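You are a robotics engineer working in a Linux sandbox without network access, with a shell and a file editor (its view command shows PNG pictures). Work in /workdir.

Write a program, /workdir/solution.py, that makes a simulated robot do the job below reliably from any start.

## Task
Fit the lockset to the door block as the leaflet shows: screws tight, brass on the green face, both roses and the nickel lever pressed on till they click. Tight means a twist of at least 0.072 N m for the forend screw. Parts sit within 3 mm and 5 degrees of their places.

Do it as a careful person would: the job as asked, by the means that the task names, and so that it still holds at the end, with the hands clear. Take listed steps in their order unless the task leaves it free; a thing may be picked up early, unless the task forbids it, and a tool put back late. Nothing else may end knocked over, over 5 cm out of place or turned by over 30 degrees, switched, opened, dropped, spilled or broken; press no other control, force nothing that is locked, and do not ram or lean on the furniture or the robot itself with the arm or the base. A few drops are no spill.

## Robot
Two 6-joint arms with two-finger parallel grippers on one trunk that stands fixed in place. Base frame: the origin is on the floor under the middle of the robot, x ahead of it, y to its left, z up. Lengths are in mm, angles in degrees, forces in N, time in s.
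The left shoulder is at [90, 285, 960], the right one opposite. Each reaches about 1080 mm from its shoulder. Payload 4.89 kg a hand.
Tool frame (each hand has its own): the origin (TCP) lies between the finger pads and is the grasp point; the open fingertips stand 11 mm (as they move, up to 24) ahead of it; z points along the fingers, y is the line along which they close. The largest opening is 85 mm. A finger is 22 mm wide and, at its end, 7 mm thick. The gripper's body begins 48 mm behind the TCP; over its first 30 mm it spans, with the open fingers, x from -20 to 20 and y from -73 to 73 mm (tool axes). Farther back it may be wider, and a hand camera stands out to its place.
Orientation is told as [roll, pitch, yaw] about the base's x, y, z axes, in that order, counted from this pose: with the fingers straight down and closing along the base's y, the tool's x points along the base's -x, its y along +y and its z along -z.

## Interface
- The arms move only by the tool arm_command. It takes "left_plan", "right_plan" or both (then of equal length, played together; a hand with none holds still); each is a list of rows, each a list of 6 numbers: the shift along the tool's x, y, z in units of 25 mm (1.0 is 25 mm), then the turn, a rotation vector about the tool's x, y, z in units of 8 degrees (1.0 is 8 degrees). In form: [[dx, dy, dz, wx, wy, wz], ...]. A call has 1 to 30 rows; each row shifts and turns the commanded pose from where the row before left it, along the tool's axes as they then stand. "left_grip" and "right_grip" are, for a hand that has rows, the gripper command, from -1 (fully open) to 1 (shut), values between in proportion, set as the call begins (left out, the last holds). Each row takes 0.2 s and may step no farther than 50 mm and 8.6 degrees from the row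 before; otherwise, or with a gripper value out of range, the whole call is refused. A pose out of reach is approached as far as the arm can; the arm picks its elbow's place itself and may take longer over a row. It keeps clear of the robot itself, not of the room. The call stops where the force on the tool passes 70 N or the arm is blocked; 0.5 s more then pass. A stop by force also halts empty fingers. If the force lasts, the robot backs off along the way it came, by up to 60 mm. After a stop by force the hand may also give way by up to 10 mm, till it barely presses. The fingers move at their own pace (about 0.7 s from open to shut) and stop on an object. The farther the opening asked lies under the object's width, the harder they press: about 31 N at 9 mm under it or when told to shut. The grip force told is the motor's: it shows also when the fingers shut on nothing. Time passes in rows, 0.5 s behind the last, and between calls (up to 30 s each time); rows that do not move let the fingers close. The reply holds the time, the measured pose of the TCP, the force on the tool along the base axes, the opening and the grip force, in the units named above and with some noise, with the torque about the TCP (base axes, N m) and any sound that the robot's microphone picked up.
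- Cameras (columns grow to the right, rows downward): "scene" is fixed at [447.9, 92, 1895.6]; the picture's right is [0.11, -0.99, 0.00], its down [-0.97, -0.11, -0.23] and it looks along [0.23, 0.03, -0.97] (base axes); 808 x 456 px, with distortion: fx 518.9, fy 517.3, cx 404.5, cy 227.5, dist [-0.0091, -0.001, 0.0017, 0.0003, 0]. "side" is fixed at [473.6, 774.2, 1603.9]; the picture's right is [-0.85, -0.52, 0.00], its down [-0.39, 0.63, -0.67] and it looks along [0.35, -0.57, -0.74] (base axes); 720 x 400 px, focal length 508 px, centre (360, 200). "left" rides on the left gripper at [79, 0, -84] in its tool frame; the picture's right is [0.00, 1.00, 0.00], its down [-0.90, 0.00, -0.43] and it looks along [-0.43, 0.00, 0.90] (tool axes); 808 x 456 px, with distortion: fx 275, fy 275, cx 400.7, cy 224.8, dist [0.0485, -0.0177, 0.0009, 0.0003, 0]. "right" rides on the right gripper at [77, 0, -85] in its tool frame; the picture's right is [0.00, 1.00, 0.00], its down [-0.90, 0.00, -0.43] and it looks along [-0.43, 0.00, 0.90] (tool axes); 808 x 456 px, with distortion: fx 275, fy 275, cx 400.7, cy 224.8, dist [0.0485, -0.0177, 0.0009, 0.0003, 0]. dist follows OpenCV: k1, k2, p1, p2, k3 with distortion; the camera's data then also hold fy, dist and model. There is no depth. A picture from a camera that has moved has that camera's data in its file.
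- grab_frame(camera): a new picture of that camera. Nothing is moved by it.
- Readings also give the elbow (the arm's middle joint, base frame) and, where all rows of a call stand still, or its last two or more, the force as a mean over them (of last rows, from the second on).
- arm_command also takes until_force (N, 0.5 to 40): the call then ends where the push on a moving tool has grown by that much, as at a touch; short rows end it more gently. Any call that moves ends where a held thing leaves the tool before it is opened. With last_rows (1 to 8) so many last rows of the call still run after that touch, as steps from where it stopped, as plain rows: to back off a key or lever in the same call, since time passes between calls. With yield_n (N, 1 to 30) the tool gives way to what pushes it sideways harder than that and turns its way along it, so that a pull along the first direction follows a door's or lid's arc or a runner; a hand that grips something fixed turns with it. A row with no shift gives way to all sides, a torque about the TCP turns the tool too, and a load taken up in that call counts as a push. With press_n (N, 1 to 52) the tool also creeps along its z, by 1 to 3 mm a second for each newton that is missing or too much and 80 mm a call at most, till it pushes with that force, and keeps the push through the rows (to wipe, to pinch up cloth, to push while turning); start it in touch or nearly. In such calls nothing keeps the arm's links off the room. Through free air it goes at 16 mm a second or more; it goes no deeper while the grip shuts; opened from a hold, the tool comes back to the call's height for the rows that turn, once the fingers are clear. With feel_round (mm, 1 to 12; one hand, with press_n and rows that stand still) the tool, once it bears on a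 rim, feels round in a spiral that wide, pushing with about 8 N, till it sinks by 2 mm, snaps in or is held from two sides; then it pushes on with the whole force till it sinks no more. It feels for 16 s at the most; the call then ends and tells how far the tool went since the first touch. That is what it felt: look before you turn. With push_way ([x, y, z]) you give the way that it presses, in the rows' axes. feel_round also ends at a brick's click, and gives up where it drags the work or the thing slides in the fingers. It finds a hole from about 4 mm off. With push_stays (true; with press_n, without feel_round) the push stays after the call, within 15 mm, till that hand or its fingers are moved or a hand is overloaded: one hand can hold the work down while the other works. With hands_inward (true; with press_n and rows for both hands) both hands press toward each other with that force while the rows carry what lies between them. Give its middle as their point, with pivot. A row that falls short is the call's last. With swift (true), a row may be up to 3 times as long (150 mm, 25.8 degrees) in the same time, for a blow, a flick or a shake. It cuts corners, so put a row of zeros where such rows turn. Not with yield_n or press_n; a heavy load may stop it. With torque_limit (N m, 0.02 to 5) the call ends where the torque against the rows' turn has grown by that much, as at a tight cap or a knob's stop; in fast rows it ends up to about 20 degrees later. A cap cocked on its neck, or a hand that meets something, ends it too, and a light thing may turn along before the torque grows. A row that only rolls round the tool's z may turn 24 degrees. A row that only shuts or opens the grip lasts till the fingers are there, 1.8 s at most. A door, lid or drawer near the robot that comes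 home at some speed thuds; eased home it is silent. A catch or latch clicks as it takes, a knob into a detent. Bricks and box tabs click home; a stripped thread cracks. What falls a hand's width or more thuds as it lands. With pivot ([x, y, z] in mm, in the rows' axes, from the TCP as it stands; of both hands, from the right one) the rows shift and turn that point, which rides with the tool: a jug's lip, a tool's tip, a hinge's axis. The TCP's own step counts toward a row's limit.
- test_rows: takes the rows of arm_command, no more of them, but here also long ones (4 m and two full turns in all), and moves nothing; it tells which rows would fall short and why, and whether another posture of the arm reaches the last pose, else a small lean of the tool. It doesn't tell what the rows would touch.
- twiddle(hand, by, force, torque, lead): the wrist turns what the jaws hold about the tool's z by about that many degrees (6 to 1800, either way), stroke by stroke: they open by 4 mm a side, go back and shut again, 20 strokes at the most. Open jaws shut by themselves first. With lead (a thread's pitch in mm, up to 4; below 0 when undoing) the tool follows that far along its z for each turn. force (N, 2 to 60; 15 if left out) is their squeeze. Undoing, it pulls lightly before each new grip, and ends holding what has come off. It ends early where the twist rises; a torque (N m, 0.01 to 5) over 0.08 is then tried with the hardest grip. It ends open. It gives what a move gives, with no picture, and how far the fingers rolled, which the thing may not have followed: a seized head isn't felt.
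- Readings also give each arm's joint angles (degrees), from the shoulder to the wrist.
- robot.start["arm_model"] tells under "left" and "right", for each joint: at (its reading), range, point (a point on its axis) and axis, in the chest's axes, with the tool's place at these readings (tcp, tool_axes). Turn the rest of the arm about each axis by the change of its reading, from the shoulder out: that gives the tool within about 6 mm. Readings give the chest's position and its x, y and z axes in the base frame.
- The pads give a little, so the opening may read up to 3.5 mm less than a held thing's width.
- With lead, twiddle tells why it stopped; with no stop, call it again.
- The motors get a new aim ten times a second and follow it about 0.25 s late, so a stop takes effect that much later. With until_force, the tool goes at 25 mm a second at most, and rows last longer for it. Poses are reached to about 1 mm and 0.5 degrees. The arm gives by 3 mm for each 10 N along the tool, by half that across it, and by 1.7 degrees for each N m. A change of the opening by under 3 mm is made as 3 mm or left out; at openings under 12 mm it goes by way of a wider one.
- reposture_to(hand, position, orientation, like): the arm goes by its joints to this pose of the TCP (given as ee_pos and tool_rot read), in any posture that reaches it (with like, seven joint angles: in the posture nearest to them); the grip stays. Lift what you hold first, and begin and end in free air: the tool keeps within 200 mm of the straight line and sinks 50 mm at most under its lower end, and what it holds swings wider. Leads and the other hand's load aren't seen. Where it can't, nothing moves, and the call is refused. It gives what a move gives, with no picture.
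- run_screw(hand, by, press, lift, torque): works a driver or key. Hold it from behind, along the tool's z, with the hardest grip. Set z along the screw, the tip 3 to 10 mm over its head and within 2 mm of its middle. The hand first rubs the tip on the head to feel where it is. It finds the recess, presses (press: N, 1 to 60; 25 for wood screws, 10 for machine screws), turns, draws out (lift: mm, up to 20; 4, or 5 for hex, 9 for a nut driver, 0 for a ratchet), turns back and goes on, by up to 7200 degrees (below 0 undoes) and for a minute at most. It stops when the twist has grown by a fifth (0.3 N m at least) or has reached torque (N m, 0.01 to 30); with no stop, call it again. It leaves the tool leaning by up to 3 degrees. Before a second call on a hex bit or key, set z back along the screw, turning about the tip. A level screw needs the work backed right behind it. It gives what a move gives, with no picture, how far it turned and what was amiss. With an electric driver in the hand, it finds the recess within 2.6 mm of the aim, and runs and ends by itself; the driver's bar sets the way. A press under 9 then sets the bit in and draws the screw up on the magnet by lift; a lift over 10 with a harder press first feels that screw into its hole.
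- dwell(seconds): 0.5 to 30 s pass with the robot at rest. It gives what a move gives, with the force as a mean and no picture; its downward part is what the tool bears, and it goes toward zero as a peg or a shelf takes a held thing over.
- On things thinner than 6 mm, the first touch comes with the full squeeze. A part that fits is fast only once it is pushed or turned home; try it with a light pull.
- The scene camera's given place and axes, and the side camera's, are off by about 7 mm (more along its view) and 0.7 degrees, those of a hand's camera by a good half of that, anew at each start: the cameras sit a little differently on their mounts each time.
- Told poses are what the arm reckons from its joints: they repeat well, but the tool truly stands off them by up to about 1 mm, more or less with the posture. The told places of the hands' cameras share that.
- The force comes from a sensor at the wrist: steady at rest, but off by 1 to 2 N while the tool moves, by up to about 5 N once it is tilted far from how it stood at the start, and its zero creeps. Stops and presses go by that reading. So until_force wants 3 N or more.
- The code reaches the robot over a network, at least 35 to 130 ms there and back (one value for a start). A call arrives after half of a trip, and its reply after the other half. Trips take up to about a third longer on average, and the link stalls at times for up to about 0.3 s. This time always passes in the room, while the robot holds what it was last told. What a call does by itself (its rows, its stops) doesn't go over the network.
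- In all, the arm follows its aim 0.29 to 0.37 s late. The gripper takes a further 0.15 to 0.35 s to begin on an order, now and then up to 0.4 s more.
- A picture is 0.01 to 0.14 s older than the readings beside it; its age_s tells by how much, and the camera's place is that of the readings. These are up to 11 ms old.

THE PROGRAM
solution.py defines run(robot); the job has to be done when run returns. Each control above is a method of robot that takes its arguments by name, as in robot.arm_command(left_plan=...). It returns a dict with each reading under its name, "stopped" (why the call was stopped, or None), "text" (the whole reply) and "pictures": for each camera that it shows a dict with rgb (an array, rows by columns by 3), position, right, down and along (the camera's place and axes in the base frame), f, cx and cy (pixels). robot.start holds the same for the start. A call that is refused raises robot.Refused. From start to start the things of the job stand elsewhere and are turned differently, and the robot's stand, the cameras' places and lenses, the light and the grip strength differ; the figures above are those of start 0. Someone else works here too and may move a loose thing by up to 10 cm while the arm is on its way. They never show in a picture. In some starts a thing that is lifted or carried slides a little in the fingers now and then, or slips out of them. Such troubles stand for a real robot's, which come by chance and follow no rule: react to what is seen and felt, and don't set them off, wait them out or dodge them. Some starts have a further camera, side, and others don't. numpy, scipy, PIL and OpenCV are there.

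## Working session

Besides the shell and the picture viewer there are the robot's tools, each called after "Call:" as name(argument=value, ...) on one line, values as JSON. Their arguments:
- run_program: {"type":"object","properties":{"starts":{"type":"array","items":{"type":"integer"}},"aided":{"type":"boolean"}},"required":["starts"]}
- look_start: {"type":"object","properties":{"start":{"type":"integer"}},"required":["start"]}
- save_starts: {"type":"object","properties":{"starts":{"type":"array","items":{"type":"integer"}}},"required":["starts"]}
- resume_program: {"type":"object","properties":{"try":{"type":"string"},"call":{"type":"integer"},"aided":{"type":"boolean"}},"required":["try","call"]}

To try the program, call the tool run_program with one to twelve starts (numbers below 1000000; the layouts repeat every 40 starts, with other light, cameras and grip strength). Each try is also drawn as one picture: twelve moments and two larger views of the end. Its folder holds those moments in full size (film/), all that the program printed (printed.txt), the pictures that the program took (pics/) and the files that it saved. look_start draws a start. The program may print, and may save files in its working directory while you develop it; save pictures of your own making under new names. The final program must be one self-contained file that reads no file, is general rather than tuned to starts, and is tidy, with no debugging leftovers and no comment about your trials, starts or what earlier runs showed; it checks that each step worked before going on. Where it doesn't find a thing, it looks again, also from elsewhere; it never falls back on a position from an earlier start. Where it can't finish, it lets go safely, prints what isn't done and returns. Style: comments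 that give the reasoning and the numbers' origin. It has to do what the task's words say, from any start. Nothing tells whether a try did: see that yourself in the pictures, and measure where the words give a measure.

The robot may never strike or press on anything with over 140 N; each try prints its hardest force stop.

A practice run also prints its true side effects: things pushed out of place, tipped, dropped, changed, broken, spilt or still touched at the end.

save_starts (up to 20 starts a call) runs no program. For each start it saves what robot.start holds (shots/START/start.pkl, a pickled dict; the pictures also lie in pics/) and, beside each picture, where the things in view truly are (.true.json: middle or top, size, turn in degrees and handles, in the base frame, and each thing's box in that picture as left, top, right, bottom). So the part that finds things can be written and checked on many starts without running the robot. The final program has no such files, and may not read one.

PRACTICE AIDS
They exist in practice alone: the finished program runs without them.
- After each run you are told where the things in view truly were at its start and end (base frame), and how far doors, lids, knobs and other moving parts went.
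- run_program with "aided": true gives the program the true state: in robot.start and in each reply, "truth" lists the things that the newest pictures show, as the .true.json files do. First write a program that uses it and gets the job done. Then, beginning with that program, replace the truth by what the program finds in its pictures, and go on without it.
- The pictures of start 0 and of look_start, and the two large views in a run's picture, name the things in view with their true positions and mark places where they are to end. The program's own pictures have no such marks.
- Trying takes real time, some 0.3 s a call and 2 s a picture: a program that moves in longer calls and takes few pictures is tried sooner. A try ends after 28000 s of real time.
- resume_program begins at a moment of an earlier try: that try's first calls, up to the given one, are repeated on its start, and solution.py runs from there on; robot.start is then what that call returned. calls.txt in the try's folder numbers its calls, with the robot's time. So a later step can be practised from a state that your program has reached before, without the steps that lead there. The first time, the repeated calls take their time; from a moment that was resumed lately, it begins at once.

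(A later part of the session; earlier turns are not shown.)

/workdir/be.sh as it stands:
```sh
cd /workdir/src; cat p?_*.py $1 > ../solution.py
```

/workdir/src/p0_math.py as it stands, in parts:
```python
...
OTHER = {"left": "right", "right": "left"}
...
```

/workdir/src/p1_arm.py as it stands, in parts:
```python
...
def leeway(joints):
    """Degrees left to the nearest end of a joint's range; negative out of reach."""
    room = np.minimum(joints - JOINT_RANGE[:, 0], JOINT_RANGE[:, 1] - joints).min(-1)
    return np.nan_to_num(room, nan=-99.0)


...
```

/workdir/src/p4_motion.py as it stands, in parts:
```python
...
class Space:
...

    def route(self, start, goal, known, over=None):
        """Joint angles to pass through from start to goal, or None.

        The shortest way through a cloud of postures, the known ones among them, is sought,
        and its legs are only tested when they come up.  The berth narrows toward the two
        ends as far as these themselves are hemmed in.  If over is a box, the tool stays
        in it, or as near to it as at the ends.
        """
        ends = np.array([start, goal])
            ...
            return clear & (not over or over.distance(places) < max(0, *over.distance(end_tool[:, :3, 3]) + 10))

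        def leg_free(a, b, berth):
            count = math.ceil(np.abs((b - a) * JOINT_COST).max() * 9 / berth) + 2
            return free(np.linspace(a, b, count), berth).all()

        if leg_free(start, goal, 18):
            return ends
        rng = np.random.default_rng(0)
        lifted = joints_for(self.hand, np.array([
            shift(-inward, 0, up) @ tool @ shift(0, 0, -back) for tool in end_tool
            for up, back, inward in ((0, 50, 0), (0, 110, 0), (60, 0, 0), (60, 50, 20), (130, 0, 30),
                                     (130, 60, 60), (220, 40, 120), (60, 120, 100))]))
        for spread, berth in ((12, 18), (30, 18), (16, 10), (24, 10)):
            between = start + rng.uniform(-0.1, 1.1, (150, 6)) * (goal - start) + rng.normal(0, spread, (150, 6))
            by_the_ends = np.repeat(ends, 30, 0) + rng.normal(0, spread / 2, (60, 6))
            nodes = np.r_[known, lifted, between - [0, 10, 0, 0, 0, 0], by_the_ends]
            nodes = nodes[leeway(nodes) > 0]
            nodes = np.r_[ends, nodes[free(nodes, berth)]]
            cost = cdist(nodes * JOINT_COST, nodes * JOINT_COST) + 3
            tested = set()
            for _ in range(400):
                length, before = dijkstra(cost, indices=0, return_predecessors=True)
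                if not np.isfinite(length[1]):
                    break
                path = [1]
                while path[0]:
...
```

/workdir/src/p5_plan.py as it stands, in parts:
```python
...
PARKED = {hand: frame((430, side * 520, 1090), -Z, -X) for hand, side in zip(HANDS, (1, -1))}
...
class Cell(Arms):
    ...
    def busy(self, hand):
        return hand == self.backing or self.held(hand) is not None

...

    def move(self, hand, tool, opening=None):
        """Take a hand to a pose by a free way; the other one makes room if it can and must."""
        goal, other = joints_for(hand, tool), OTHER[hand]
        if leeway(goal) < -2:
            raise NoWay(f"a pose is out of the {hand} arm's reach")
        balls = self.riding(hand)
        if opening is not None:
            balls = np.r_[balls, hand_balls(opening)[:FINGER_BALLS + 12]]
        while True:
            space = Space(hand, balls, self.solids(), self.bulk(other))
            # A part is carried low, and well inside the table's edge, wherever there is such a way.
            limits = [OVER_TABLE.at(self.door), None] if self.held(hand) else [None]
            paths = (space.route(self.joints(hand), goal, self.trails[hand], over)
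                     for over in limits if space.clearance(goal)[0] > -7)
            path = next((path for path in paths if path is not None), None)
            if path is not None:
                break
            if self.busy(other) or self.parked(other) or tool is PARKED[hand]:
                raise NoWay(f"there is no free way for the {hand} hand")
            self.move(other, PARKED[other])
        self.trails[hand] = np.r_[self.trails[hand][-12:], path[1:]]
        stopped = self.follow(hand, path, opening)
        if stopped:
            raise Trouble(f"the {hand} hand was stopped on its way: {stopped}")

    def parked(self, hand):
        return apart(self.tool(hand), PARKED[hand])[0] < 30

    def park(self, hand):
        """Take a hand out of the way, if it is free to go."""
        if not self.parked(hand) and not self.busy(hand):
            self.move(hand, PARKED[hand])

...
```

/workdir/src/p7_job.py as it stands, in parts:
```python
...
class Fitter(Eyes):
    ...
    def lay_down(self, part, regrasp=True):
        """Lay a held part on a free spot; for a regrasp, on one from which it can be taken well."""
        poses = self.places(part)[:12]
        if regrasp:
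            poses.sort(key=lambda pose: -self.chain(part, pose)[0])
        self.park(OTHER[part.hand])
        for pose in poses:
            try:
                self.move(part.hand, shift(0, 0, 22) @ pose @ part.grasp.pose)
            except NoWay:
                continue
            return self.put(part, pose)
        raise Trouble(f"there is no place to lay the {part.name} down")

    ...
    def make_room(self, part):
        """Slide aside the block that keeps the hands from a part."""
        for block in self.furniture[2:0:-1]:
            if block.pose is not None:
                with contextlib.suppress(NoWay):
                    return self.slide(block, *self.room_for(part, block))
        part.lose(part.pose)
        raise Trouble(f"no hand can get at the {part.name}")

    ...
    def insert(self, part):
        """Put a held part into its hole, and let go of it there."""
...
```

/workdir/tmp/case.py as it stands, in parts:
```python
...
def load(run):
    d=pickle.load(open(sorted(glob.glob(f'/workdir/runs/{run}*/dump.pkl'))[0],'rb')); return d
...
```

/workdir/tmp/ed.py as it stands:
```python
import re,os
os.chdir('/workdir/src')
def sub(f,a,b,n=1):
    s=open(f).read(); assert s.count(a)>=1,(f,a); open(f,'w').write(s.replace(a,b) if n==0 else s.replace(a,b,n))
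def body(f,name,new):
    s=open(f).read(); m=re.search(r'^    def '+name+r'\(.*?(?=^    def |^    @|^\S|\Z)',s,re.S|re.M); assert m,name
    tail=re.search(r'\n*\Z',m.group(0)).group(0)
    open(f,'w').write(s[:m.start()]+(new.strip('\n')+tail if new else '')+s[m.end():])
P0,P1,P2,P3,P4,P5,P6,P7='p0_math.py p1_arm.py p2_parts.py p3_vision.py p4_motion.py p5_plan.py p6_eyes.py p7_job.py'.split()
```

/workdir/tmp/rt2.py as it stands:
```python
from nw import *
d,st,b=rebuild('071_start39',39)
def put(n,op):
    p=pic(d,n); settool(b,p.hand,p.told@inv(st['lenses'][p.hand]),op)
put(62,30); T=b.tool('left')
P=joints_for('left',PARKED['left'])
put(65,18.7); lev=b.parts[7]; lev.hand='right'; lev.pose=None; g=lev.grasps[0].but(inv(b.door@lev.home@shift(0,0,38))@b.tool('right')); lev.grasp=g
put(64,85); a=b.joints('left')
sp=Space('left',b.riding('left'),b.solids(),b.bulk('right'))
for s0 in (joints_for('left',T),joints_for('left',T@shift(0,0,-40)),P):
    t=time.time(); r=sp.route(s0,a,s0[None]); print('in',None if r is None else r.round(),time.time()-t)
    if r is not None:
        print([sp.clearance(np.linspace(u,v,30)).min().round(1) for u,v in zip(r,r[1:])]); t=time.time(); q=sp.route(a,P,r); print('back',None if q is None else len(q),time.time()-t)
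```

```bash
cd /workdir; cp -r src src_bak10; cd tmp; cat > e12.py <<'EOF'
from ed import *
sub(P4,"def route(self, start, goal, known, over=None):","def route(self, start, goal, known, rng, over=None):")
sub(P4,"        rng = np.random.default_rng(0)\n","")
sub(P4,"""        for spread, berth in ((12, 18), (30, 18), (16, 10), (24, 10)):
            between = start + rng.uniform(-0.1, 1.1, (150, 6)) * (goal - start) + rng.normal(0, spread, (150, 6))
            by_the_ends = np.repeat(ends, 30, 0) + rng.normal(0, spread / 2, (60, 6))
            nodes = np.r_[known, lifted, between - [0, 10, 0, 0, 0, 0], by_the_ends]
            nodes = nodes[leeway(nodes) > 0]
""","""        # The rounds without a random spread find the way back out of a narrow place, which a crowd would hide.
        for spread, berth in ((12, 18), (30, 18), (0, 10), (16, 10), (24, 10), (0, 5)):
            nodes = np.r_[known, lifted]
            if spread:
                between = start + rng.uniform(-0.1, 1.1, (150, 6)) * (goal - start) + rng.normal(0, spread, (150, 6))
                by_the_ends = np.repeat(ends, 30, 0) + rng.normal(0, spread / 2, (60, 6))
                nodes = np.r_[nodes, between - [0, 10, 0, 0, 0, 0], by_the_ends]
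            nodes = nodes[leeway(nodes) > 0]
""")
sub(P5,'''    def move(self, hand, tool, opening=None):
        """Take a hand to a pose by a free way; the other one makes room if it can and must."""''','''    def move(self, hand, tool, opening=None, yielding=False):
        """Take a hand to a pose by a free way; the other one yields if it can and must."""''')
sub(P5,"self.trails[hand], over)","self.trails[hand], self.rng, over)")
sub(P5,"if self.busy(other) or self.parked(other) or tool is PARKED[hand]:","if yielding or self.busy(other) or self.parked(other):")
sub(P5,"self.move(other, PARKED[other])","self.move(other, PARKED[other], yielding=True)")
sub(P7,"""        self.park(OTHER[part.hand])
        for pose in poses:""","""        with contextlib.suppress(NoWay):
            self.park(OTHER[part.hand])
        for pose in poses:""")
EOF
python e12.py; cd ..; grep -n "route(" src/*.py | grep -v "^src/e_"; sh be.sh dev.py; cat tmp/nw.py; cat src/dev.py
```

```text
src/p4_motion.py:47:    def route(self, start, goal, known, rng, over=None):
src/p5_plan.py:103:            paths = (space.route(self.joints(hand), goal, self.trails[hand], self.rng, over)
from case import *
import pl
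for f in ('p4_motion','p5_plan'): exec(compile(open(f'/workdir/src/{f}.py').read(),f'/workdir/src/{f}.py','exec'))
def rebuild(run,k):
    d=load(run); st=d['state']; b=Cell(pl.R_(k)); b.door=st['door']; b.unknown=0
    for p,v in zip(b.parts+b.furniture,st['parts']): p.pose,p.fitted,p.fast,p.lost_at=v
    return d,st,b
def settool(b,h,T,op):
    j=joints_for(h,T); b.now=dict(b.now); b.now[h+'_ee_pos']=T[:3,3]; b.now[h+'_tool_rot']=Rotation.from_matrix(T[:3,:3]@TOOL_DOWN).as_euler('xyz',degrees=True); b.now[h+'_joint angles']=np.insert(j,2,0); b.now[h+'_opening']=op
if __name__=='__main__':
    d,st,b=rebuild('057_start7',7)
    for n,op in ((79,85),(80,18.7)):
        p=pic(d,n); settool(b,p.hand,p.told@inv(st['lenses'][p.hand]),op); print(p.hand,b.joints(p.hand),b.tool(p.hand)[:3,3],b.tool(p.hand)[:3,2])
    sp=Space('left',b.riding('left'),b.solids(),b.bulk('right'))
    a,g=b.joints('left'),joints_for('left',PARKED['left']); print(g,sp.clearance(np.array([a,g])))
    print(sp.clearance(np.linspace(a,g,20)))
    print(sp.route(a,g,a[None])); print(sp.route(g,a,a[None]))
    c,r=arm_balls('left',a,b.riding('left')); S=b.solids(); D=np.array([Solids([s]).distance(c[0])-r for s in S]); D[:,:7]=99; print(np.unravel_index(D.argmin(),D.shape),D.min()); o=b.bulk('right'); E=cdist(c[0],o[:,:3])-o[:,3]-r[:,None]; print(E.min(),np.unravel_index(E.argmin(),E.shape))

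# ---- DEV ----
import pickle,time,traceback
np.set_printoptions(precision=1,suppress=True,linewidth=250)
CEN={'brass lever':(45.5,0,-15.5),'nickel lever':(45.5,0,27.75),'thumbturn cylinder':(0,0,-9),'mortise lock':(0,0,-30.3),'forend screw':(0,0,-12),'brass rose':(0,0,5),'nickel rose':(0,0,5),'leaflet':(96,0,0),'tool block':(42,0,159),'slotted block':(0,0,22),'drilled block':(0,0,9)}
GRIP=[]; LOG=open('log.txt','w'); DEPTH=[0]; B=[None]
def log(*a): print(f"{B[0].calls:4d} {B[0].now['time']:6.0f}",' '*DEPTH[0]+' '.join(str(x) for x in a),file=LOG,flush=True)
def short(x):
    if isinstance(x,Part): return x.name
    if isinstance(x,np.ndarray) and x.shape==(4,4): return str(x[:3,3])
    if isinstance(x,Grasp): return f'G(w{x.width:.0f} z{x.pose[:3,2].round(2).tolist()} f{int(x.fits)})'
    if isinstance(x,Fit): return f'Fit({x.pose[:3,3]} {x.share:.2f} n{x.count})'
    if isinstance(x,(float,np.floating)): return f'{x:.1f}'
    if isinstance(x,Picture): return f'pic{x.n}{x.hand[0]}'
    if isinstance(x,(list,tuple)): return '['+' '.join(short(y) for y in x[:4])+']'
    if isinstance(x,np.ndarray) and x.size>6: return 'arr'
    return str(x)
_fit=fit; FITS=[]
def fit(shape,pose,pictures,spread,others=(),axes=None):
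    f=_fit(shape,pose,pictures,spread,others,axes); FITS.append((f,pose,shape,pictures,spread,list(others),axes)); del FITS[:-20]; return f
class Dev(Fitter):
    calls=0; npic=0
    def __init__(s,robot):
        B[0]=s; s.truths={}; s.shots=[]; s.cases=[]; super().__init__(robot)
    def call(s,control,**a):
        s.calls+=1
        try: r=super().call(control,**a)
        except Trouble as e:
            h=a.get('hand') or ('left' if 'left_plan' in a else 'right'); log('!! SLIP?',h,s.tool(h)[:3,3],'door',carry(inv(s.door),s.tool(h)[:3,3]),s.now.get('stopped'),s.now.get('heard'),[l[:40] for l in s.now['text'].split('\n') if 'row' in l],len(a.get(h+'_plan',[]))); raise
        finally:
            for t in s.now.get('truth',[]) if control=='grab_frame' else []:
                L=s.truths.setdefault(t['name'],[])
                if t['name']!='forend screw': L.clear()
                L[:]=[t]+[u for u in L if np.linalg.norm(np.subtract(t['centre'],u['centre']))>3]
        if control!='grab_frame':
            keys=('time','left_','right_','chest','left j','right j','pictures','truth')
            ex=' | '.join(l for l in r['text'].split('\n') if not l.startswith(keys))
            ex=ex.replace('the force on the tool changed by as much as was asked; the commanded pose now lies on the row\'s line, as far along as the tool got','TOUCH')
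            h=a.get('hand') or ('left' if 'left_plan' in a else 'right')
            GRIP.append(r[h+'_grip_force'])
            if ex.strip() or 'press_n' in a: log('*',h[0],s.tool(h)[:3,3],'F',r[h+'_contact_force'],'T',r[h+'_ft_torque'][2],'op',s.opening(h),ex[:330])
        return r
    def snap(s,h):
        p=super().snap(h); p.n=s.npic; s.npic+=1
        shot=dict(s.now['pictures'][h]); shot['rgb']=cv2.imencode('.png',shot['rgb'])[1]
        s.shots.append((h,shot,[(x.pose,x.size,x.corner) for x in p.robot_solids])); return p
    def err(s,part,pose):
        n='forend screw' if part.shape is SCREW else part.name; m='electric cross screwdriver' if n=='tool block' else n
        if pose is None or n not in CEN or not s.truths.get(m): return ''
        c=carry(pose,CEN[n]); return 'E'+str(min((c-t['centre'] for t in s.truths[m]),key=np.linalg.norm))
    def state(s):
        return dict(door=s.door,mounts=s.mounts,lenses=s.lenses,glare=s.glare,unknown=s.unknown,parts=[(p.pose,p.fitted,p.fast,p.lost_at) for p in s.parts+s.furniture])
    def dump(s): pickle.dump(dict(shots=s.shots,cases=s.cases,state=s.state(),truths=s.truths),open('dump.pkl','wb'))
def wrap(name):
    f=getattr(Fitter,name)
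    def g(s,*a,**k):
        part=next((x for x in a if isinstance(x,Part)),None); quiet=name in ('remeasure','stayed','gauge','register','refit','push','ratchet','feel_head','chain','seek','grip')
        if name=='fit_part' and not any(s.held(h) for h in HANDS): pickle.dump(s.state(),open(f'state{s.calls}.pkl','wb'))
        if not quiet: log('>',name,*[short(x) for x in a])
        DEPTH[0]+=1
        try: r=f(s,*a,**k)
        except Trouble as e: log('!',name,e); raise
        finally: DEPTH[0]-=1
        if name in ('gauge','register','refit','inspect'):
            F,pose,shape,pics,spread,others,axes=FITS[-1] if FITS else (None,)*7
            if F is not None: s.cases.append(dict(kind=name,part=part.name,pose=pose,fit=F.pose,share=F.share,pics=[(p.n,p.pose) for p in pics],spread=spread,axes=axes,others=[(x.pose,x.size,x.corner) for x in others],shape=([(x.pose,x.size,x.corner) for x in shape.solids],[(x.pose,x.size,x.corner) for x in shape.marks])))
            c=f'c{len(s.cases)-1}'
            if name=='refit': log('refit',part.name,c,short(a[1]),short(r),s.err(part,r.pose))
            elif name=='register': log('reg',c,short(a[0]),f'{F.share:.2f} n{F.count}',step_of(inv(axes)@r@axes))
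            elif name=='gauge': log('gauge',c,short(a[1]),f'{F.share:.2f} n{F.count} step',step_of(inv(pose)@F.pose),'rel',step_of(inv(min(s.homes(part),key=lambda H:apart(H,F.pose)[1]))@F.pose),s.err(part,F.pose))
            else: log('inspect',c,short(r),f'{F.share:.2f} n{F.count}',s.err(part,part.pose),[t['centre'] for t in s.truths.get(part.name,[])])
        elif name=='seek': log('seek',part.name,len(a[1]),short(part.pose),s.err(part,part.pose))
        elif name=='remeasure': log('remeasure',short(a[1]),short(a[2]),short(r),'tilt',short(np.degrees(np.arccos(np.clip(r.pose[2,2],-1,1)))),s.err(part,r.pose))
        elif name=='ratchet':
            T=s.robot.grab_frame(camera=a[0]).get('truth',[]); s.calls+=1; log(name,*a[2:5],'=',r,'n',len(s.lows),'hops',s.hops,'lean %.1f door %.2f low %.2f..%.2f fxy %.1f'%(s.lean,DOORZ[0],min(s.lows,default=9),max(s.lows[-8:],default=9),max(s.fxy[-8:],default=0)),'g',max(GRIP[-6:]),[t['yaw'] for t in T if 'forend screw' in t['name'] and np.linalg.norm(np.subtract(t['centre'],a[1][4,:3,3]))<60])
        elif name=='feel_head': log(name,'%.2f'%r,'top %.2f'%(r+a[1][4,2,3]-fingertip(0)))
        elif name=='chain': log('chain',short(r[0]),''.join(x[0][0] for x in r[1] or []))
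        elif quiet: log(name,*[short(x) for x in a],'=',short(r))
        return r
    setattr(Dev,name,g)
_settle=Fitter.settle
def settle(s,h,pose,point=None,**o):
    r=_settle(s,h,pose,point,**o); log('settle',step_of(inv(pose@(np.eye(4) if point is None else point))@s.tool(h)@(np.eye(4) if point is None else point)),r); return r
Dev.settle=settle
for n in 'survey seek remeasure stayed find refit register gauge inspect take put lay_down hand_over aim push insert press_on press_home ratchet feel_head tighten square fasten slide clear_way make_room fit_part chain grip'.split(): wrap(n)
_fd=Fitter.feel_door; DOORZ=[None]
def feel_door(s,h,stroke):
    r=_fd(s,h,stroke); DOORZ[0]=r; s.lows=[]; s.hops=0; s.fz=[]; s.fxy=[]; s.lean=np.degrees(np.arccos(min(-stroke[0,2,2],1))); return r
Dev.feel_door=feel_door
_play=Fitter.play; HOV=[0]
def play(s,h,poses,*a,**k):
    r=_play(s,h,poses,*a,**k); F=s.now[h+'_contact_force']
    if k.get('start') is not None or HOV[0]:
        kind='hop' if HOV[0] else 'ret' if 'until_force' in k else 'stroke'; s.hops+=HOV[0]; low=lowest(s.tool(h))-DOORZ[0]
        if kind=='stroke': s.lows.append(low); s.fxy.append(np.hypot(*F[:2]))
        log('grip c',kind,'low %.2f'%low,(s.tool(h)-poses[-1])[:2,3],F,s.now[h+'_ft_torque'][2],s.opening(h))
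    return r
Dev.play=play
_hover=Fitter.hover
def hover(s,*a):
    HOV[0]=1
    try: _hover(s,*a)
    finally: HOV[0]=0
Dev.hover=hover
_cand=candidates
def candidates(shape,*a,**k):
    r=_cand(shape,*a,**k); log('cand',[f'{f.share:.2f}@{carry(f.pose,shape.middle)[:2].round()}' for f in r[:4]]); return r
STATE=None; CALL0=0
def run(robot):
    b=Dev(robot) if STATE is None else None; t=time.process_time()
    try:
        if STATE is not None:
            st=pickle.loads(STATE); robot.start.setdefault('pictures',{}); b=Dev(robot); b.calls+=CALL0
            for p,v in zip(b.parts+b.furniture,st.pop('parts')): p.pose,p.fitted,p.fast,p.lost_at=v
            st.pop('block_was',0); b.__dict__.update(st); b.survey=lambda:None; fp=b.fit_part; done=[p for p in b.parts if p.fitted and p.fast]
            b.fit_part=lambda p: None if p in done else fp(p)
        left=b.work(); print('LEFT',left,'time',b.now['time'],'calls',b.calls,'pics',b.npic,'cpu',round(time.process_time()-t))
        if b.truths:
            b.call('grab_frame',camera='scene'); bad=[]
            for p in b.parts:
                e=b.err(p,b.door@p.home); v=np.array([float(x) for x in e[2:-1].split()]) if e else np.ones(3)*99
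                if np.linalg.norm(v)>2.6: bad.append(p.name+e)
            print('OFF',bad,'grip',max(GRIP,default=0))
    except Exception: print(traceback.format_exc())
    b.dump()
```

```bash
cd /workdir; cat src/p6_eyes.py
```

```text
# ---------------------------------------------------------------------------
# Looking about.
# ---------------------------------------------------------------------------

def camera_turns():
    """Many ways to hold a camera that looks level or downward along its z."""
    turns = np.tile(np.eye(4), (4000, 1, 1))
    turns[:, :3, :3] = Rotation.random(len(turns), random_state=2).as_matrix()
    return turns[turns[:, 2, 2] < 0.1]


# The share of a shape's lines that lie on edges: from which a find is taken as it is, from
# which it is taken after a close look, and from which a thing known to be there is measured.
SURE, LIKELY, FAINTLY = 0.72, 0.5, 0.35
CAMERA_TURNS = camera_turns()
# The spots where a loose part may lie within the arms' reach, in the door's axes.
TABLE_SPOTS = np.array([(x, y, 5 - DOOR_HEIGHT) for x in range(-185, 260, 30) for y in range(-555, 560, 30)], float)
# What a fallen one may lie on: the table, the clamp's foot, the two blocks or the door; and where its middle may be.
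LEDGES = (0, 11, 18, 43.6, DOOR_HEIGHT)
FALL_SPOTS = np.array([(x, y, ledge + 5 - DOOR_HEIGHT) for x in range(-194, 300, 8) for y in range(-600, 600, 8)
                       for ledge in LEDGES], float)


def levelled(part, pose, others):
    """A free fit is off by some degrees.  If it is within 11 of a way to rest on something level, it is made to rest so."""
    if part.shape is SCREW:   # it looks alike however it is rolled, but its grasps come from above
        pose = frame(pose[:3, 3], pose[:3, 2], Z)
    middle = carry(pose, part.shape.middle)
    for rest, twin, ledge in itertools.product(part.rests, part.shape.twins, LEDGES):
        up = pose[:3, :3] @ (rest @ twin)[2, :3]
        drop = middle[2] - TABLE - ledge - carry(rest, part.shape.middle)[2]
        if up[2] > 0.98 and abs(drop) < 3.5:
            tip = turn(np.cross(up, Z), math.degrees(math.acos(min(up[2], 1))))
            level = shift(middle - drop * Z) @ tip @ shift(-middle) @ pose
            raised, sunk = gaps(part.shape, np.array([shift(0, 0, 3), shift(0, 0, -3)]) @ level, others)
            if raised > 0 and (sunk < 0 or not ledge):
                return level
    return pose


class Eyes(Cell):
    """The arms as bearers of cameras."""

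    def __init__(self, robot):
        super().__init__(robot)
        self.pictures = []
        self.mounts = {hand: np.eye(4) for hand in HANDS}   # from each camera's told place to its true one
        self.glare = dict.fromkeys(HANDS, 0.0)
        self.lenses = {}                                     # each camera's told place in its tool's axes
        for hand in HANDS:
            shot = robot.start["pictures"].get(hand) or self.call("grab_frame", camera=hand)["pictures"][hand]
            self.lenses[hand] = inv(self.tool(hand)) @ frame(shot["position"], shot["along"], shot["right"])

    def arm(self, hand):
        return arm_solids(hand, self.joints(hand), self.tool(hand), self.opening(hand))

    def snap(self, hand):
        shot = self.call("grab_frame", camera=hand)["pictures"][hand]
        picture = Picture(hand, shot, self.arm("left") + self.arm("right"))
        picture.pose = picture.told @ self.mounts[hand]
        self.glare[hand] += (picture.glare - self.glare[hand]) / 3
        self.pictures = self.pictures[-29:] + [picture]
        return picture

    def look(self, hands, points, distance, way=-Z, unlike=(), across=(), but=None):
        """Take a picture of these points with one of these hands.

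        It is taken from about this far, as nearly along way and at right angles to the ways
        in across as can be, and from another side than the pictures in unlike.  but is the
        part that the points lie on.
        """
        views = []
        for hand in hands:
            other, opening = OTHER[hand], self.opening(hand) if self.held(hand) else 85
            farther = np.repeat([1, 1.3, 1.7], len(CAMERA_TURNS))
            aims = np.tile(CAMERA_TURNS, (3, 1, 1))
            aims[:, :3, 3] = points.mean(0) - aims[:, :3, 2] * distance * farther[:, None]
            cameras = aims @ turn(X, -11)   # the fingers stand in the picture's lower part
            tools = cameras @ inv(self.lenses[hand])
            joints = joints_for(hand, tools)
            worth = (aims[:, :3, 2] @ way - sum((aims[:, :3, 2] @ v) ** 2 for v in across) - 0.5 * np.log(farther)
                     - 0.5 * self.glare[hand] - np.nan_to_num(np.abs(joints - self.joints(hand)) @ JOINT_COST) / 2500)
            for picture in unlike:
                alike = aims[:, :3, 2] @ unit(points.mean(0) - picture.pose[:3, 3])
                worth -= 0.4 * np.exp(8 * (alike - 1)) + 0.06 * cameras[:, :3, 0] @ picture.pose[:3, 0] / len(unlike)
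            order = [k for k in np.argsort(-worth) if leeway(joints[k]) > 8][:400]
            if not order:
                continue
            busy = self.busy(other)
            space = Space(hand, self.riding(hand, opening), self.solids(), self.bulk(other) if busy else None)
            others = self.things(but) + (self.arm(other) if busy else [])
            for k in np.array(order)[space.clearance(joints[order]) > 15][:60]:
                local = carry(inv(cameras[k]), points)
                seen = (np.abs(local[:, :2]) < local[:, 2:] * (1.3, 0.75)).all(1) & ~hidden(
                    points, cameras[k][:3, 3], others + [s.at(tools[k]) for s in hand_solids(opening)])
                views.append((worth[k] + 1.5 * seen.mean(), hand, tools[k], opening))
        for _, hand, tool, opening in sorted(views, key=lambda view: -view[0])[:4]:
            try:
                self.park(OTHER[hand])
                self.move(hand, tool, None if self.held(hand) else opening)
                return self.snap(hand)
            except NoWay:
                continue
        raise NoWay("no camera can be brought to a place with a view")

    def explore(self, pictures, tried, near=None):
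        """Look at the spot of the table that these pictures show worst, and that is not among tried.

        Spots near the given place come first, or else those near the door.
        """
        spots, others = carry(self.door, TABLE_SPOTS), self.things()
        far = np.abs(TABLE_SPOTS[:, 1]) / 2000 if near is None else np.linalg.norm((spots - near)[:, :2], axis=1) / 500
        shown = np.where(Solids(others).distance(spots) < 12, np.inf, far)
        for picture in pictures:
            eye = picture.pose[:3, 3]
            seen = picture.project(spots)[1] & ~hidden(spots, eye, others + picture.robot_solids)
            shown += seen * sharpness(eye[2] - TABLE, ((spots - eye) ** 2).sum(1)) * (1 - 0.8 * picture.glare)
        for spot in tried:
            shown += 0.7 * (np.linalg.norm(spots - spot, axis=1) < 120)
        tried.append(spots[shown.argmin()])
        around = (np.linalg.norm(spots - tried[-1], axis=1) < 130) & (shown < shown.min() + 0.4)
        pictures.append(self.look(HANDS, spots[around], 400))

    def find_door(self):
        """Look down on the table from high up, and from further places until the door is seen."""
        for count, (hand, y) in enumerate((("left", 200), ("right", -80), ("left", 480), ("right", -350),
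                                           ("left", -50), ("right", 200))):
            self.move(hand, frame((620, y, 1140), -Z, -X) @ turn(Y, -12), 85)
            self.snap(hand)
            if count:
                overhead = Overhead(self.pictures, shift(420, -600, TABLE), (800, 1400), [])
                fits = [fit(DOOR, pose @ turn(Z, half), [picture], (8, 8, 5, 0.7, 0.7, 3))
                        for pose in overhead.search(DOOR, shift(0, 0, DOOR_HEIGHT), 3) for half in (0, 180)
                        for picture in best_views(DOOR, pose, self.pictures, [], 2)]
                best = max(fits, key=lambda seen: seen.share * min(seen.count, 300))
                if best.share > 0.7 and best.count > 250:
                    return frame((*best.pose[:2, 3], TABLE + DOOR_HEIGHT), Z, best.pose[:3, 0])
        raise Trouble("the door block is not to be seen")

    def survey(self):
        """Find the door, calibrate the cameras on it, and take pictures of all the table."""
        self.door = self.find_door()
        points = carry(self.door, [(x, y, z) for x in (-125, 0, 125) for y in (-25, 25) for z in (2, -110)])
        for hand in HANDS:
            taken = []
            for distance in (300, 380, 300, 380):
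                taken.append(self.look([hand], points, distance, unlike=taken))
        for _ in range(2):
            self.door, self.mounts = calibrate(self.pictures, self.door)
        pictures, tried = list(self.pictures), []
        for _ in range(6):
            self.explore(pictures, tried)
        self.take_stock(pictures, tried)
        self.unknown = 0

    def take_stock(self, pictures, tried):
        """Find all things whose places are not known, taking more pictures while one is missing.

        The large ones come first, so that their edges are not taken for those of small ones.
        """
        for part in self.furniture + sorted(self.parts, key=lambda part: -part.shape.radius):
            doubtful = []
            for more, least in ((0, SURE), (2, SURE - 0.08), (3, LIKELY + 0.05), (3, LIKELY), (2, LIKELY - 0.08)):
                if self.where(part) is None:
                    for _ in range(more):
                        self.explore(pictures, tried, part.lost_at)
                    self.seek(part, pictures, doubtful)
                    best = max(doubtful, key=part.credit, default=None)
                    if part.pose is None and best and part.credit(best) > (min(least, LIKELY) if part.lost_at is None else least):
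                        part.pose = best.pose
            if part.shape is TOOL_BLOCK and all(tall.pose is not None for tall in self.furniture[:2]):
                self.unknown = min(self.unknown, 110)   # the lock in its block is the tallest of the rest

    def seek(self, part, pictures, doubtful):
        """Seek a thing in these pictures, and look closer at what may be it.  What stays in doubt is added to doubtful."""
        lock, block = self.parts[0], self.furniture[2]
        patch, yaws = (self.door @ TABLE_CORNER, TABLE_SIZE), (0, 360)
        if part.shape is LEAFLET:
            patch, yaws = (self.door @ LEAFLET_PATCH[0], LEAFLET_PATCH[1]), (-35, 35)
        if part in (lock, block) and self.where(lock) is None:
            for seen in candidates(LOADED_BLOCK, block.rests, pictures, self.things(but=block), patch)[:1]:
                if seen.share > SURE:
                    block.pose, lock.pose = seen.pose, seen.pose @ LOCK_IN_BLOCK
                    return
        others, fallen = self.things(), part in self.parts and part.lost_at is not None
        found = candidates(part.shape, part.rests, pictures, others, patch, part.brass, yaws)[:3]
        if fallen:
            strays, spots = self.strays(part, pictures), carry(self.door, FALL_SPOTS)
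            gap = Solids(strays.others).distance(spots)
            spots = spots[(gap > 1) & (np.minimum(gap, spots[:, 2] - TABLE) < 5 + 0.3 * part.shape.radius)]
            odds = np.exp(-np.linalg.norm((spots - part.lost_at)[:, :2], axis=1) / 1000)
            found += self.leaning(part, strays, [strays.search(part.shape, spot)
                                                 for spot in strays.heaps(spots, odds, 0.7 * part.shape.radius, 8)])
        looks = 0
        for seen in sorted(found, key=part.credit, reverse=True):
            if looks == 3 or any(part.same(seen.pose, other.pose) and other.share > seen.share - 0.1 for other in doubtful):
                continue
            if part in self.parts and (fallen or seen.share < SURE):
                close, looks = [], looks + 1
                for _ in range(2):
                    with contextlib.suppress(NoWay):
                        close.append(self.look_at(part, seen.pose, close))
                pictures += close
                seen = self.remeasure(part, seen.pose, close)
            if part.credit(seen) > SURE:
                part.pose = seen.pose
                return
            doubtful.append(seen)

    def strays(self, part, pictures):
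        """The edges in these pictures that nothing but this part accounts for."""
        plain, busy = [(DOOR, self.door)], [FLOOR.at(self.door)]
        for other in self.parts + self.furniture:
            if other is not part and self.where(other) is not None:
                if other in self.furniture[2:] or (other.fitted and other.shape is LOCK):
                    plain.append((other.shape, other.pose))
                else:
                    busy += other.shape.at(self.where(other))
        return Strays(pictures, plain, busy)

    @staticmethod
    def leaning(part, strays, fits):
        """Those of these free fits that can be of a fallen part.  With the freedom to lean, any fit gains some 0.04."""
        return [seen._replace(pose=levelled(part, seen.pose, strays.others), share=seen.share - 0.04) for seen in fits
                if seen.share > FAINTLY and gaps(part.shape, seen.pose[None], strays.others)[0] > -4
                and of_colour(part.brass, part.shape, seen.pose, strays.pictures, strays.others)]

    def remeasure(self, part, pose, pictures):
        """The best fit of a part near this pose in close pictures."""
        if not pictures:
            return Fit(pose, 0.0, 0, None)
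        others, middle, reach = self.things(but=part), carry(pose, part.shape.middle), 20 + part.shape.radius
        patch = shift(*middle[:2] - reach, TABLE), (2 * reach, 2 * reach)
        fits = candidates(part.shape, part.rests, pictures, others, patch, part.brass)
        if part.lost_at is None:
            fits.append(fit_lying(part.shape, pose, pictures, others))
        else:
            strays = self.strays(part, pictures)
            fits += self.leaning(part, strays, [strays.search(part.shape, middle), fit_free(part.shape, pose, pictures, others)])
        return max(fits, key=lambda seen: seen.share, default=Fit(pose, 0.0, 0, None))

    def look_at(self, part, pose, unlike=(), **options):
        points = carry(pose, part.shape.balls[::1 + len(part.shape.balls) // 20, :3])
        return self.look([hand for hand in HANDS if not self.busy(hand)], points, 160 + 1.2 * part.shape.radius,
                         unlike=unlike, but=part, **options)

    def refit(self, part, pictures):
        """Fit a lying thing anew.  If it is not plainly where it was, someone may have moved it by up to 10 cm."""
        others = self.things(but=part)
        seen = fit_lying(part.shape, part.pose, pictures, others, 3.0)
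        if seen.share < SURE:
            reach = 110 + part.shape.radius
            patch = shift(*carry(part.pose, part.shape.middle)[:2] - reach, TABLE), (2 * reach, 2 * reach)
            for elsewhere in candidates(part.shape, part.rests, pictures, others, patch, part.brass)[:1]:
                if elsewhere.share > max(seen.share + 0.12, LIKELY):
                    return elsewhere
        return seen

    def review(self, pictures, but=None):
        """Note it if these pictures show a loose thing plainly elsewhere than it was thought to be."""
        for part in self.furniture[1:] + self.parts:
            if part is not but and part.pose is not None and not part.fitted:
                middle = carry(part.pose, part.shape.middle)
                if any(p.project(middle[None])[1][0] and np.linalg.norm(p.pose[:3, 3] - middle) < 400 for p in pictures):
                    seen = self.refit(part, pictures)
                    if seen.share > SURE and np.linalg.norm(carry(seen.pose, part.shape.middle) - middle) > 8:
                        part.pose = seen.pose

    def find(self, part):
        """Seek a missing thing: round the place where it was lost, then all over the table."""
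        pictures = []
        if part.lost_at is not None:
            points = np.c_[part.lost_at[:2] + 90 * np.r_[CORNERS, [[0, 0]]], np.full(5, TABLE + 5)]
            for _ in range(3):
                pictures.append(self.look(HANDS, points, 330, unlike=pictures))
            self.review(pictures)
        self.take_stock(pictures, [])
        if part.pose is None:
            raise Trouble(f"the {part.name} is nowhere to be seen")

    def register(self, picture, part):
        """Put a picture right by what it shows of the door round a part's place.  Returns the correction.

        That takes out what the arm misjudges of its own pose, and what is left of the camera's error.
        """
        fitted = [other for other in self.parts if other.fitted and other is not part]
        pieces = [(DOOR, np.eye(4))] + [(other.shape, inv(self.door) @ other.pose) for other in fitted]
        solids, marks = [], []
        for shape, pose in pieces:
            cover = Solids(shape.at(pose))
            marks = [m for m in marks if cover.distance(m.pose[None, :3, 3])[0] > 0.3] + [m.at(pose) for m in shape.marks]
            solids += shape.at(pose)
        others = self.things(but=DOOR) + (part.shape.at(part.pose) if part.fitted else [])
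        seen = fit(Shape(solids, marks), self.door, [picture], (1.5, 1.5, 1.5, 0.3, 0.3, 0.3), others, self.door @ part.home)
        correction = self.door @ inv(seen.pose) if seen.share > LIKELY and seen.count > 60 else np.eye(4)
        picture.pose = correction @ picture.pose
        picture.robot_solids = [s.at(correction) for s in picture.robot_solids]
        return correction

    def gauge(self, part, pictures, correction=np.eye(4)):
        """Measure how a part really lies in its hand, whose pose is off by correction.  Returns whether it was seen.

        The flat pads let it slide between them and turn about their closing line, but little else.
        """
        tool, others = correction @ self.tool(part.hand), self.things(but=part)
        pose, pads = tool @ inv(part.grasp.pose), tool @ shift(0, 0, fingertip(part.grasp.width) - 6)
        seen = fit(part.shape, pose, pictures, (1.5, 0.7, 1.5, 1, 2.5, 1), others, pads)
        for swing in (0, 25, -25, 50, -50, 75, -75):
            if seen.share < (LIKELY if swing else SURE - 0.1):
                farther = fit(part.shape, pads @ turn(Y, swing) @ inv(pads) @ pose, pictures, (5, 1, 5, 3, 12, 3), others, pads)
                seen = farther if farther.share > max(seen.share + 0.1, LIKELY * bool(swing)) else seen
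        if seen.share > FAINTLY:
            step = step_of(inv(pose) @ seen.pose)
            step[5] *= part.shape not in (ROSE, SCREW)   # how a round part is turned cannot be seen
            part.grasp = part.grasp.but(inv(pose @ pose_of(step)) @ tool)
        return seen.share > FAINTLY

    def inspect(self, part):
        """How far a part in the door is from home, seen from two sides; None if it is not there."""
        home = self.door @ part.home
        pose = part.pose if part.fitted else home
        pictures = []
        for _ in range(2):
            pictures.append(self.look_at(part, pose, pictures, way=-0.5 * unit(Z + home[:3, 2]), across=[0.75 * home[:3, 2]]))
            self.register(pictures[-1], part)
        others = self.things(but=part)
        outs = [carry(inv(home), pose[:3, 3])[2]] if part.fitted else np.arange(0, part.stroke - 4, 10)
        seen = max((fit(part.shape, home @ shift(0, 0, out), pictures, (0.6, 0.6, 4, 0.7, 0.7, 0.7), others) for out in outs),
                   key=lambda seen: seen.share)
        if seen.share < (FAINTLY if part.fitted else SURE):
            return None
        out = carry(inv(home), seen.pose[:3, 3])[2]
        part.pose, part.fitted = home @ shift(0, 0, out), True
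        return out
```

```bash
cd /workdir; for r in 071_start35 069_start34 068_start18; do echo == $r; grep -n "> square" -B8 -A22 runs/$r/log.txt | cut -c1-230; done
```

```text
== 071_start35
754- 795   1816    * r [783.6  75.7 851.8] F [2.8, -0.8, -1.9] T -0.05 op 18.8 heard: snap | stopped in row 4 (right hand): TOUCH
755- 795   1816   push nickel lever [811.6 105.5 844.2] 24.0 = 1.2
756- 796   1817   grip right 34.7 = 35.2
757- 797   1818  > fasten nickel lever
758- 799   1821   > inspect nickel lever
759- 802   1828    reg c80 pic77r 0.80 n1159 [ 0.  -0.3  0.2  0.1 -0.2  0. ]
760- 805   1840    reg c81 pic78l 0.78 n858 [-0.7  0.8 -0.7  0.  -0.1 -0.2]
761- 805   1840   inspect c82 1.6 0.53 n289 E[ 1.7 -2.1  1.5] [[789.0, 87.0, 797.0]]
762: 806   1845 > square nickel lever
763- 810   1858  grip left 0 = 18.8
764- 811   1859  grip left 38.7 = 39.2
765- 815   1870 refit slotted block c83 [pic79l] Fit([1005.3  167.   720.7] 0.98 n106) E[-1.7  0.9  0.7]
766- 815   1870 > fit_part thumbturn cylinder
767- 815   1870  > fasten thumbturn cylinder
768- 815   1870   > inspect thumbturn cylinder
769- 817   1873    reg c84 pic80l 0.78 n1521 [ 0.6 -0.3 -0.7 -0.1 -0.   0.1]
770- 819   1879    reg c85 pic81l 0.81 n1233 [ 0.4 -0.2 -0.6 -0.2  0.   0. ]
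771- 819   1879   inspect c86 0.8 0.68 n244 E[-1.1  0.9  2. ] [[785.0, 158.0, 842.0]]
== 069_start34
748- 766   1675    * r [782.9   4.4 852.4] F [0.0, 1.2, -0.9] T 0.03 op 18.9 heard: snap | stopped in row 4 (right hand): TOUCH
749- 766   1675   push nickel lever [812.5  32.4 842.3] 24.0 = 1.0
750- 767   1676   grip right 34.7 = 35.2
751- 768   1677  > fasten nickel lever
752- 770   1680   > inspect nickel lever
753- 773   1692    reg c78 pic69l 0.80 n1094 [ 0.1  0.1  0.4  0.  -0.1 -0.1]
754- 775   1697    reg c79 pic70l 0.77 n899 [ 0.3  0.1  0.7  0.1 -0.2  0.1]
755- 775   1697   inspect c80 1.2 0.55 n289 E[ 2.  -2.8  0.7] [[789.0, 16.0, 797.0]]
756: 776   1702 > square nickel lever
757- 780   1714  grip left 0 = 18.9
758- 781   1716  grip left 38.7 = 38.8
759- 782   1717 > put_back
760- 784   1723  refit slotted block c81 [pic71l] Fit([1018.   161.2  719.9] 0.99 n110) E[ 0.  -0.7 -0.1]
761- 784   1723 > fit_part thumbturn cylinder
762- 784   1723  > fasten thumbturn cylinder
763- 784   1723   > inspect thumbturn cylinder
764- 786   1727    reg c82 pic72l 0.81 n1752 [ 0.   0.   0.6 -0.1 -0.  -0. ]
765- 788   1734    reg c83 pic73l 0.82 n1382 [-0.5 -0.2  0.3 -0.1 -0.   0. ]
766- 788   1734   inspect c84 0.4 0.65 n245 E[-0.5  0.1  1.2] [[785.0, 87.0, 842.0]]
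== 068_start18
776- 809   1757    * r [782.2 143.4 852. ] F [1.3, 0.0, -0.7] T 0.04 op 18.7 heard: snap | stopped in row 4 (right hand): TOUCH
777- 809   1757   push nickel lever [812.1 176.7 844.2] 24.0 = 1.3
778- 810   1758   grip right 34.7 = 35.3
779- 811   1760  > fasten nickel lever
780- 813   1762   > inspect nickel lever
781- 816   1771    reg c85 pic94r 0.77 n1083 [-0.5 -0.3  0.4  0.  -0.1  0. ]
782- 818   1776    reg c86 pic95r 0.75 n957 [-0.3 -0.5  0.4  0.  -0.1  0.2]
783- 818   1776   inspect c87 1.4 0.59 n290 E[ 0.5 -0.1  1.2] [[790.0, 156.0, 797.0]]
784: 819   1783 > square nickel lever
785- 823   1794  grip left 0 = 19.1
786- 824   1795  grip left 38.7 = 38.9
787- 825   1796 > put_back
788- 827   1803  refit slotted block c88 [pic96l] Fit([996.7 234.4 720.3] 0.98 n106) E[-1.4  1.5  0.3]
789- 827   1803  > slide slotted block arr arr
790- 827   1803   > take slotted block left G(w60 z[0.0, 0.0, -1.0] f1) [996.7 234.4 720.3]
791- 830   1811    refit slotted block c89 [pic97l] Fit([998.1 233.5 720.3] 0.97 n151) E[0.1 0.6 0.3]
792- 833   1817    grip left 0 = 60.1
793- 835   1820   * l [938.1 281.2 762.3] F [1.3, -1.2, -2.7] T 0.05 op 60.1 stopped in row 6 (left hand): TOUCH
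794- 835   1820   > put slotted block [979.5 245.7 719.3]
795- 836   1821    * l [938.2 281.1 761.9] F [1.6, -0.9, -0.7] T 0.04 op 60.1 stopped in row 3 (left hand): TOUCH
796- 837   1822    grip left 72 = 72.4
797- 840   1829   refit slotted block c90 [pic98l] Fit([979.3 246.1 720.1] 0.98 n106) E[-0.5  1.   0.1]
798- 842   1830  refit slotted block c91 [pic99l] Fit([979.3 246.1 720.2] 0.98 n106) E[-0.5  1.1  0.2]
799- 842   1830  > slide slotted block arr arr
800- 842   1830   > take slotted block left G(w60 z[-0.26, 0.0, -0.97] f1) [979.3 246.1 720.2]
801- 844   1834    refit slotted block c92 [pic100l] Fit([978.5 246.  720.3] 0.98 n105) E[-1.4  1.   0.3]
802- 847   1840    grip left 0 = 60.1
803- 849   1843   > put slotted block [955.2 265.5 720.8]
804- 850   1844    * l [973.3 245.4 763.4] F [0.9, -0.4, 0.1] T -0.02 op 60.1 stopped in row 3 (left hand): TOUCH
805- 851   1846    grip left 72 = 72.4
806- 854   1851   refit slotted block c93 [pic101l] Fit([955.8 265.4 720.3] 0.98 n106) E[-1.2  1.5  0.3]
```

```bash
cd /workdir/tmp; sed -i 's/s0\[None\]);/s0[None],b.rng);/; s/sp.route(a,P,r)/sp.route(a,P,r,b.rng)/' rt2.py; timeout 500 python rt2.py
```

```text
in [[   2.   32.   89.  112.   54. -110.]
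 [   3.   21.   84.   97.   54. -110.]
 [  52.   40.   86.  120.   78.  -35.]
 [  49.   65.   66.  176.  147.  -59.]] 2.5212819576263428
[np.float64(65.4), np.float64(18.6), np.float64(19.3)]
back 3 3.2784972190856934
in [[   0.   30.   86.  106.   55. -113.]
 [  32.   22.   92.   93.   86.  -73.]
 [  53.   61.   70.  172.  149.  -55.]
 [  49.   65.   66.  176.  147.  -59.]] 7.855510950088501
[np.float64(28.8), np.float64(11.1), np.float64(19.3)]
back 4 3.0507116317749023
in [[-36. -18. 113.  95.  90. -36.]
 [ 49.  37.  94. 133. 104.  -7.]
 [ 49.  65.  66. 176. 147. -59.]] 10.260330200195312
[np.float64(33.7), np.float64(19.3)]
back 3 2.6635212898254395
```

```bash
cd /workdir; cat res.sh; ls runs/071_start35 | head -40; cat runs/071_start35/printed.txt | tail -30 | cut -c1-400; python - <<'EOF'
import pickle
import sys; sys.path.insert(0,'/workdir/tmp')
for r in ('071_start35','069_start34','068_start18','071_start36'):
    import os; os.chdir('/workdir/tmp')
    from case import *
    d=load(r)
    for n in ('nickel lever','brass lever','mortise lock','nickel rose'): print(r,d['truths'][n])
    print(d['state']['door'])
EOF
```

```text
#!/bin/sh
# res.sh RUN CALL : build solution.py that resumes at that state
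cd /workdir; sh be.sh dev.py
python - "$1" "$2" <<'P'
import sys,glob
b=open(glob.glob(f'/workdir/runs/{sys.argv[1]}*/state{sys.argv[2]}.pkl')[0],'rb').read()
s=open('/workdir/solution.py').read().replace('STATE=None; CALL0=0',f'STATE={b!r}; CALL0={sys.argv[2]}')
open('/workdir/solution.py','w').write(s)
P
calls.txt
dump.pkl
film
film.png
log.txt
pics
printed.txt
solution.py
state380.pkl
state53.pkl
state636.pkl
state660.pkl
state682.pkl
state705.pkl
state75.pkl
state763.pkl
state815.pkl
state86.pkl
Trouble: the left hand got no proper hold of the far forend screw.
LEFT [] time 1883.3 calls 820 pics 82 cpu 74
OFF ['nickel leverE[2.8 0.1 1.5]'] grip 36.7
071_start35 [{'name': 'nickel lever', 'centre': [789.0, 86.0, 797.0], 'size': [110.0, 19.0, 56.0], 'yaw': 136.0, 'tilt': 90, 'foot_top_z': [742.0, 853.0]}]
071_start35 [{'name': 'brass lever', 'centre': [846.0, 139.0, 797.0], 'size': [110.0, 19.0, 142.0], 'yaw': -94.0, 'tilt': 90, 'foot_top_z': [743.0, 852.0]}]
071_start35 [{'name': 'mortise lock', 'centre': [813.0, 149.0, 869.0], 'size': [22.0, 160.0, 97.0], 'yaw': -135.0, 'tilt': 0, 'foot_top_z': [821.0, 918.0]}]
071_start35 [{'name': 'nickel rose', 'centre': [815.0, 108.0, 843.0], 'size': [52.0, 52.0, 10.0], 'yaw': 135.0, 'tilt': 90, 'foot_top_z': [811.0, 875.0]}]
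[[  0.71   0.71   0.   812.82]
 [ -0.71   0.71   0.   149.64]
 [  0.     0.     1.   901.02]
 [  0.     0.     0.     1.  ]]
069_start34 [{'name': 'nickel lever', 'centre': [790.0, 15.0, 797.0], 'size': [110.0, 19.0, 56.0], 'yaw': 136.0, 'tilt': 90, 'foot_top_z': [742.0, 853.0]}]
069_start34 [{'name': 'brass lever', 'centre': [846.0, 69.0, 797.0], 'size': [110.0, 19.0, 142.0], 'yaw': -94.0, 'tilt': 90, 'foot_top_z': [743.0, 852.0]}]
069_start34 [{'name': 'mortise lock', 'centre': [813.0, 78.0, 869.0], 'size': [22.0, 160.0, 97.0], 'yaw': -135.0, 'tilt': 0, 'foot_top_z': [821.0, 918.0]}]
069_start34 [{'name': 'nickel rose', 'centre': [815.0, 37.0, 843.0], 'size': [52.0, 52.0, 10.0], 'yaw': -45.0, 'tilt': 90, 'foot_top_z': [808.0, 878.0]}]
[[  0.71   0.71   0.   813.16]
 [ -0.71   0.71   0.    77.53]
 [  0.     0.     1.   900.19]
 [  0.     0.     0.     1.  ]]
068_start18 [{'name': 'nickel lever', 'centre': [790.0, 156.0, 797.0], 'size': [110.0, 19.0, 56.0], 'yaw': 137.0, 'tilt': 90, 'foot_top_z': [742.0, 853.0]}]
068_start18 [{'name': 'brass lever', 'centre': [846.0, 210.0, 797.0], 'size': [110.0, 19.0, 142.0], 'yaw': -117.0, 'tilt': 90, 'foot_top_z': [742.0, 852.0]}]
068_start18 [{'name': 'mortise lock', 'centre': [813.0, 219.0, 869.0], 'size': [22.0, 160.0, 97.0], 'yaw': -135.0, 'tilt': 0, 'foot_top_z': [821.0, 918.0]}]
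068_start18 [{'name': 'nickel rose', 'centre': [815.0, 179.0, 843.0], 'size': [52.0, 52.0, 10.0], 'yaw': 135.0, 'tilt': 90, 'foot_top_z': [810.0, 876.0]}]
[[  0.71   0.71   0.   812.57]
 [ -0.71   0.71   0.   220.49]
 [  0.     0.     1.   900.73]
 [  0.     0.     0.     1.  ]]
071_start36 [{'name': 'nickel lever', 'centre': [801.0, -81.0, 797.0], 'size': [110.0, 19.0, 56.0], 'yaw': -1.0, 'tilt': 90, 'foot_top_z': [742.0, 852.0]}]
071_start36 [{'name': 'brass lever', 'centre': [800.0, -3.0, 797.0], 'size': [110.0, 19.0, 142.0], 'yaw': -106.0, 'tilt': 90, 'foot_top_z': [743.0, 852.0]}]
071_start36 [{'name': 'mortise lock', 'centre': [770.0, -20.0, 869.0], 'size': [22.0, 160.0, 97.0], 'yaw': -90.0, 'tilt': 0, 'foot_top_z': [821.0, 918.0]}]
071_start36 [{'name': 'nickel rose', 'centre': [800.0, -47.0, 843.0], 'size': [52.0, 52.0, 10.0], 'yaw': 0.0, 'tilt': 90, 'foot_top_z': [811.0, 875.0]}]
[[  1.     0.     0.   771.09]
 [ -0.     1.     0.   -21.18]
 [  0.     0.     1.   900.26]
 [  0.     0.     0.     1.  ]]
```

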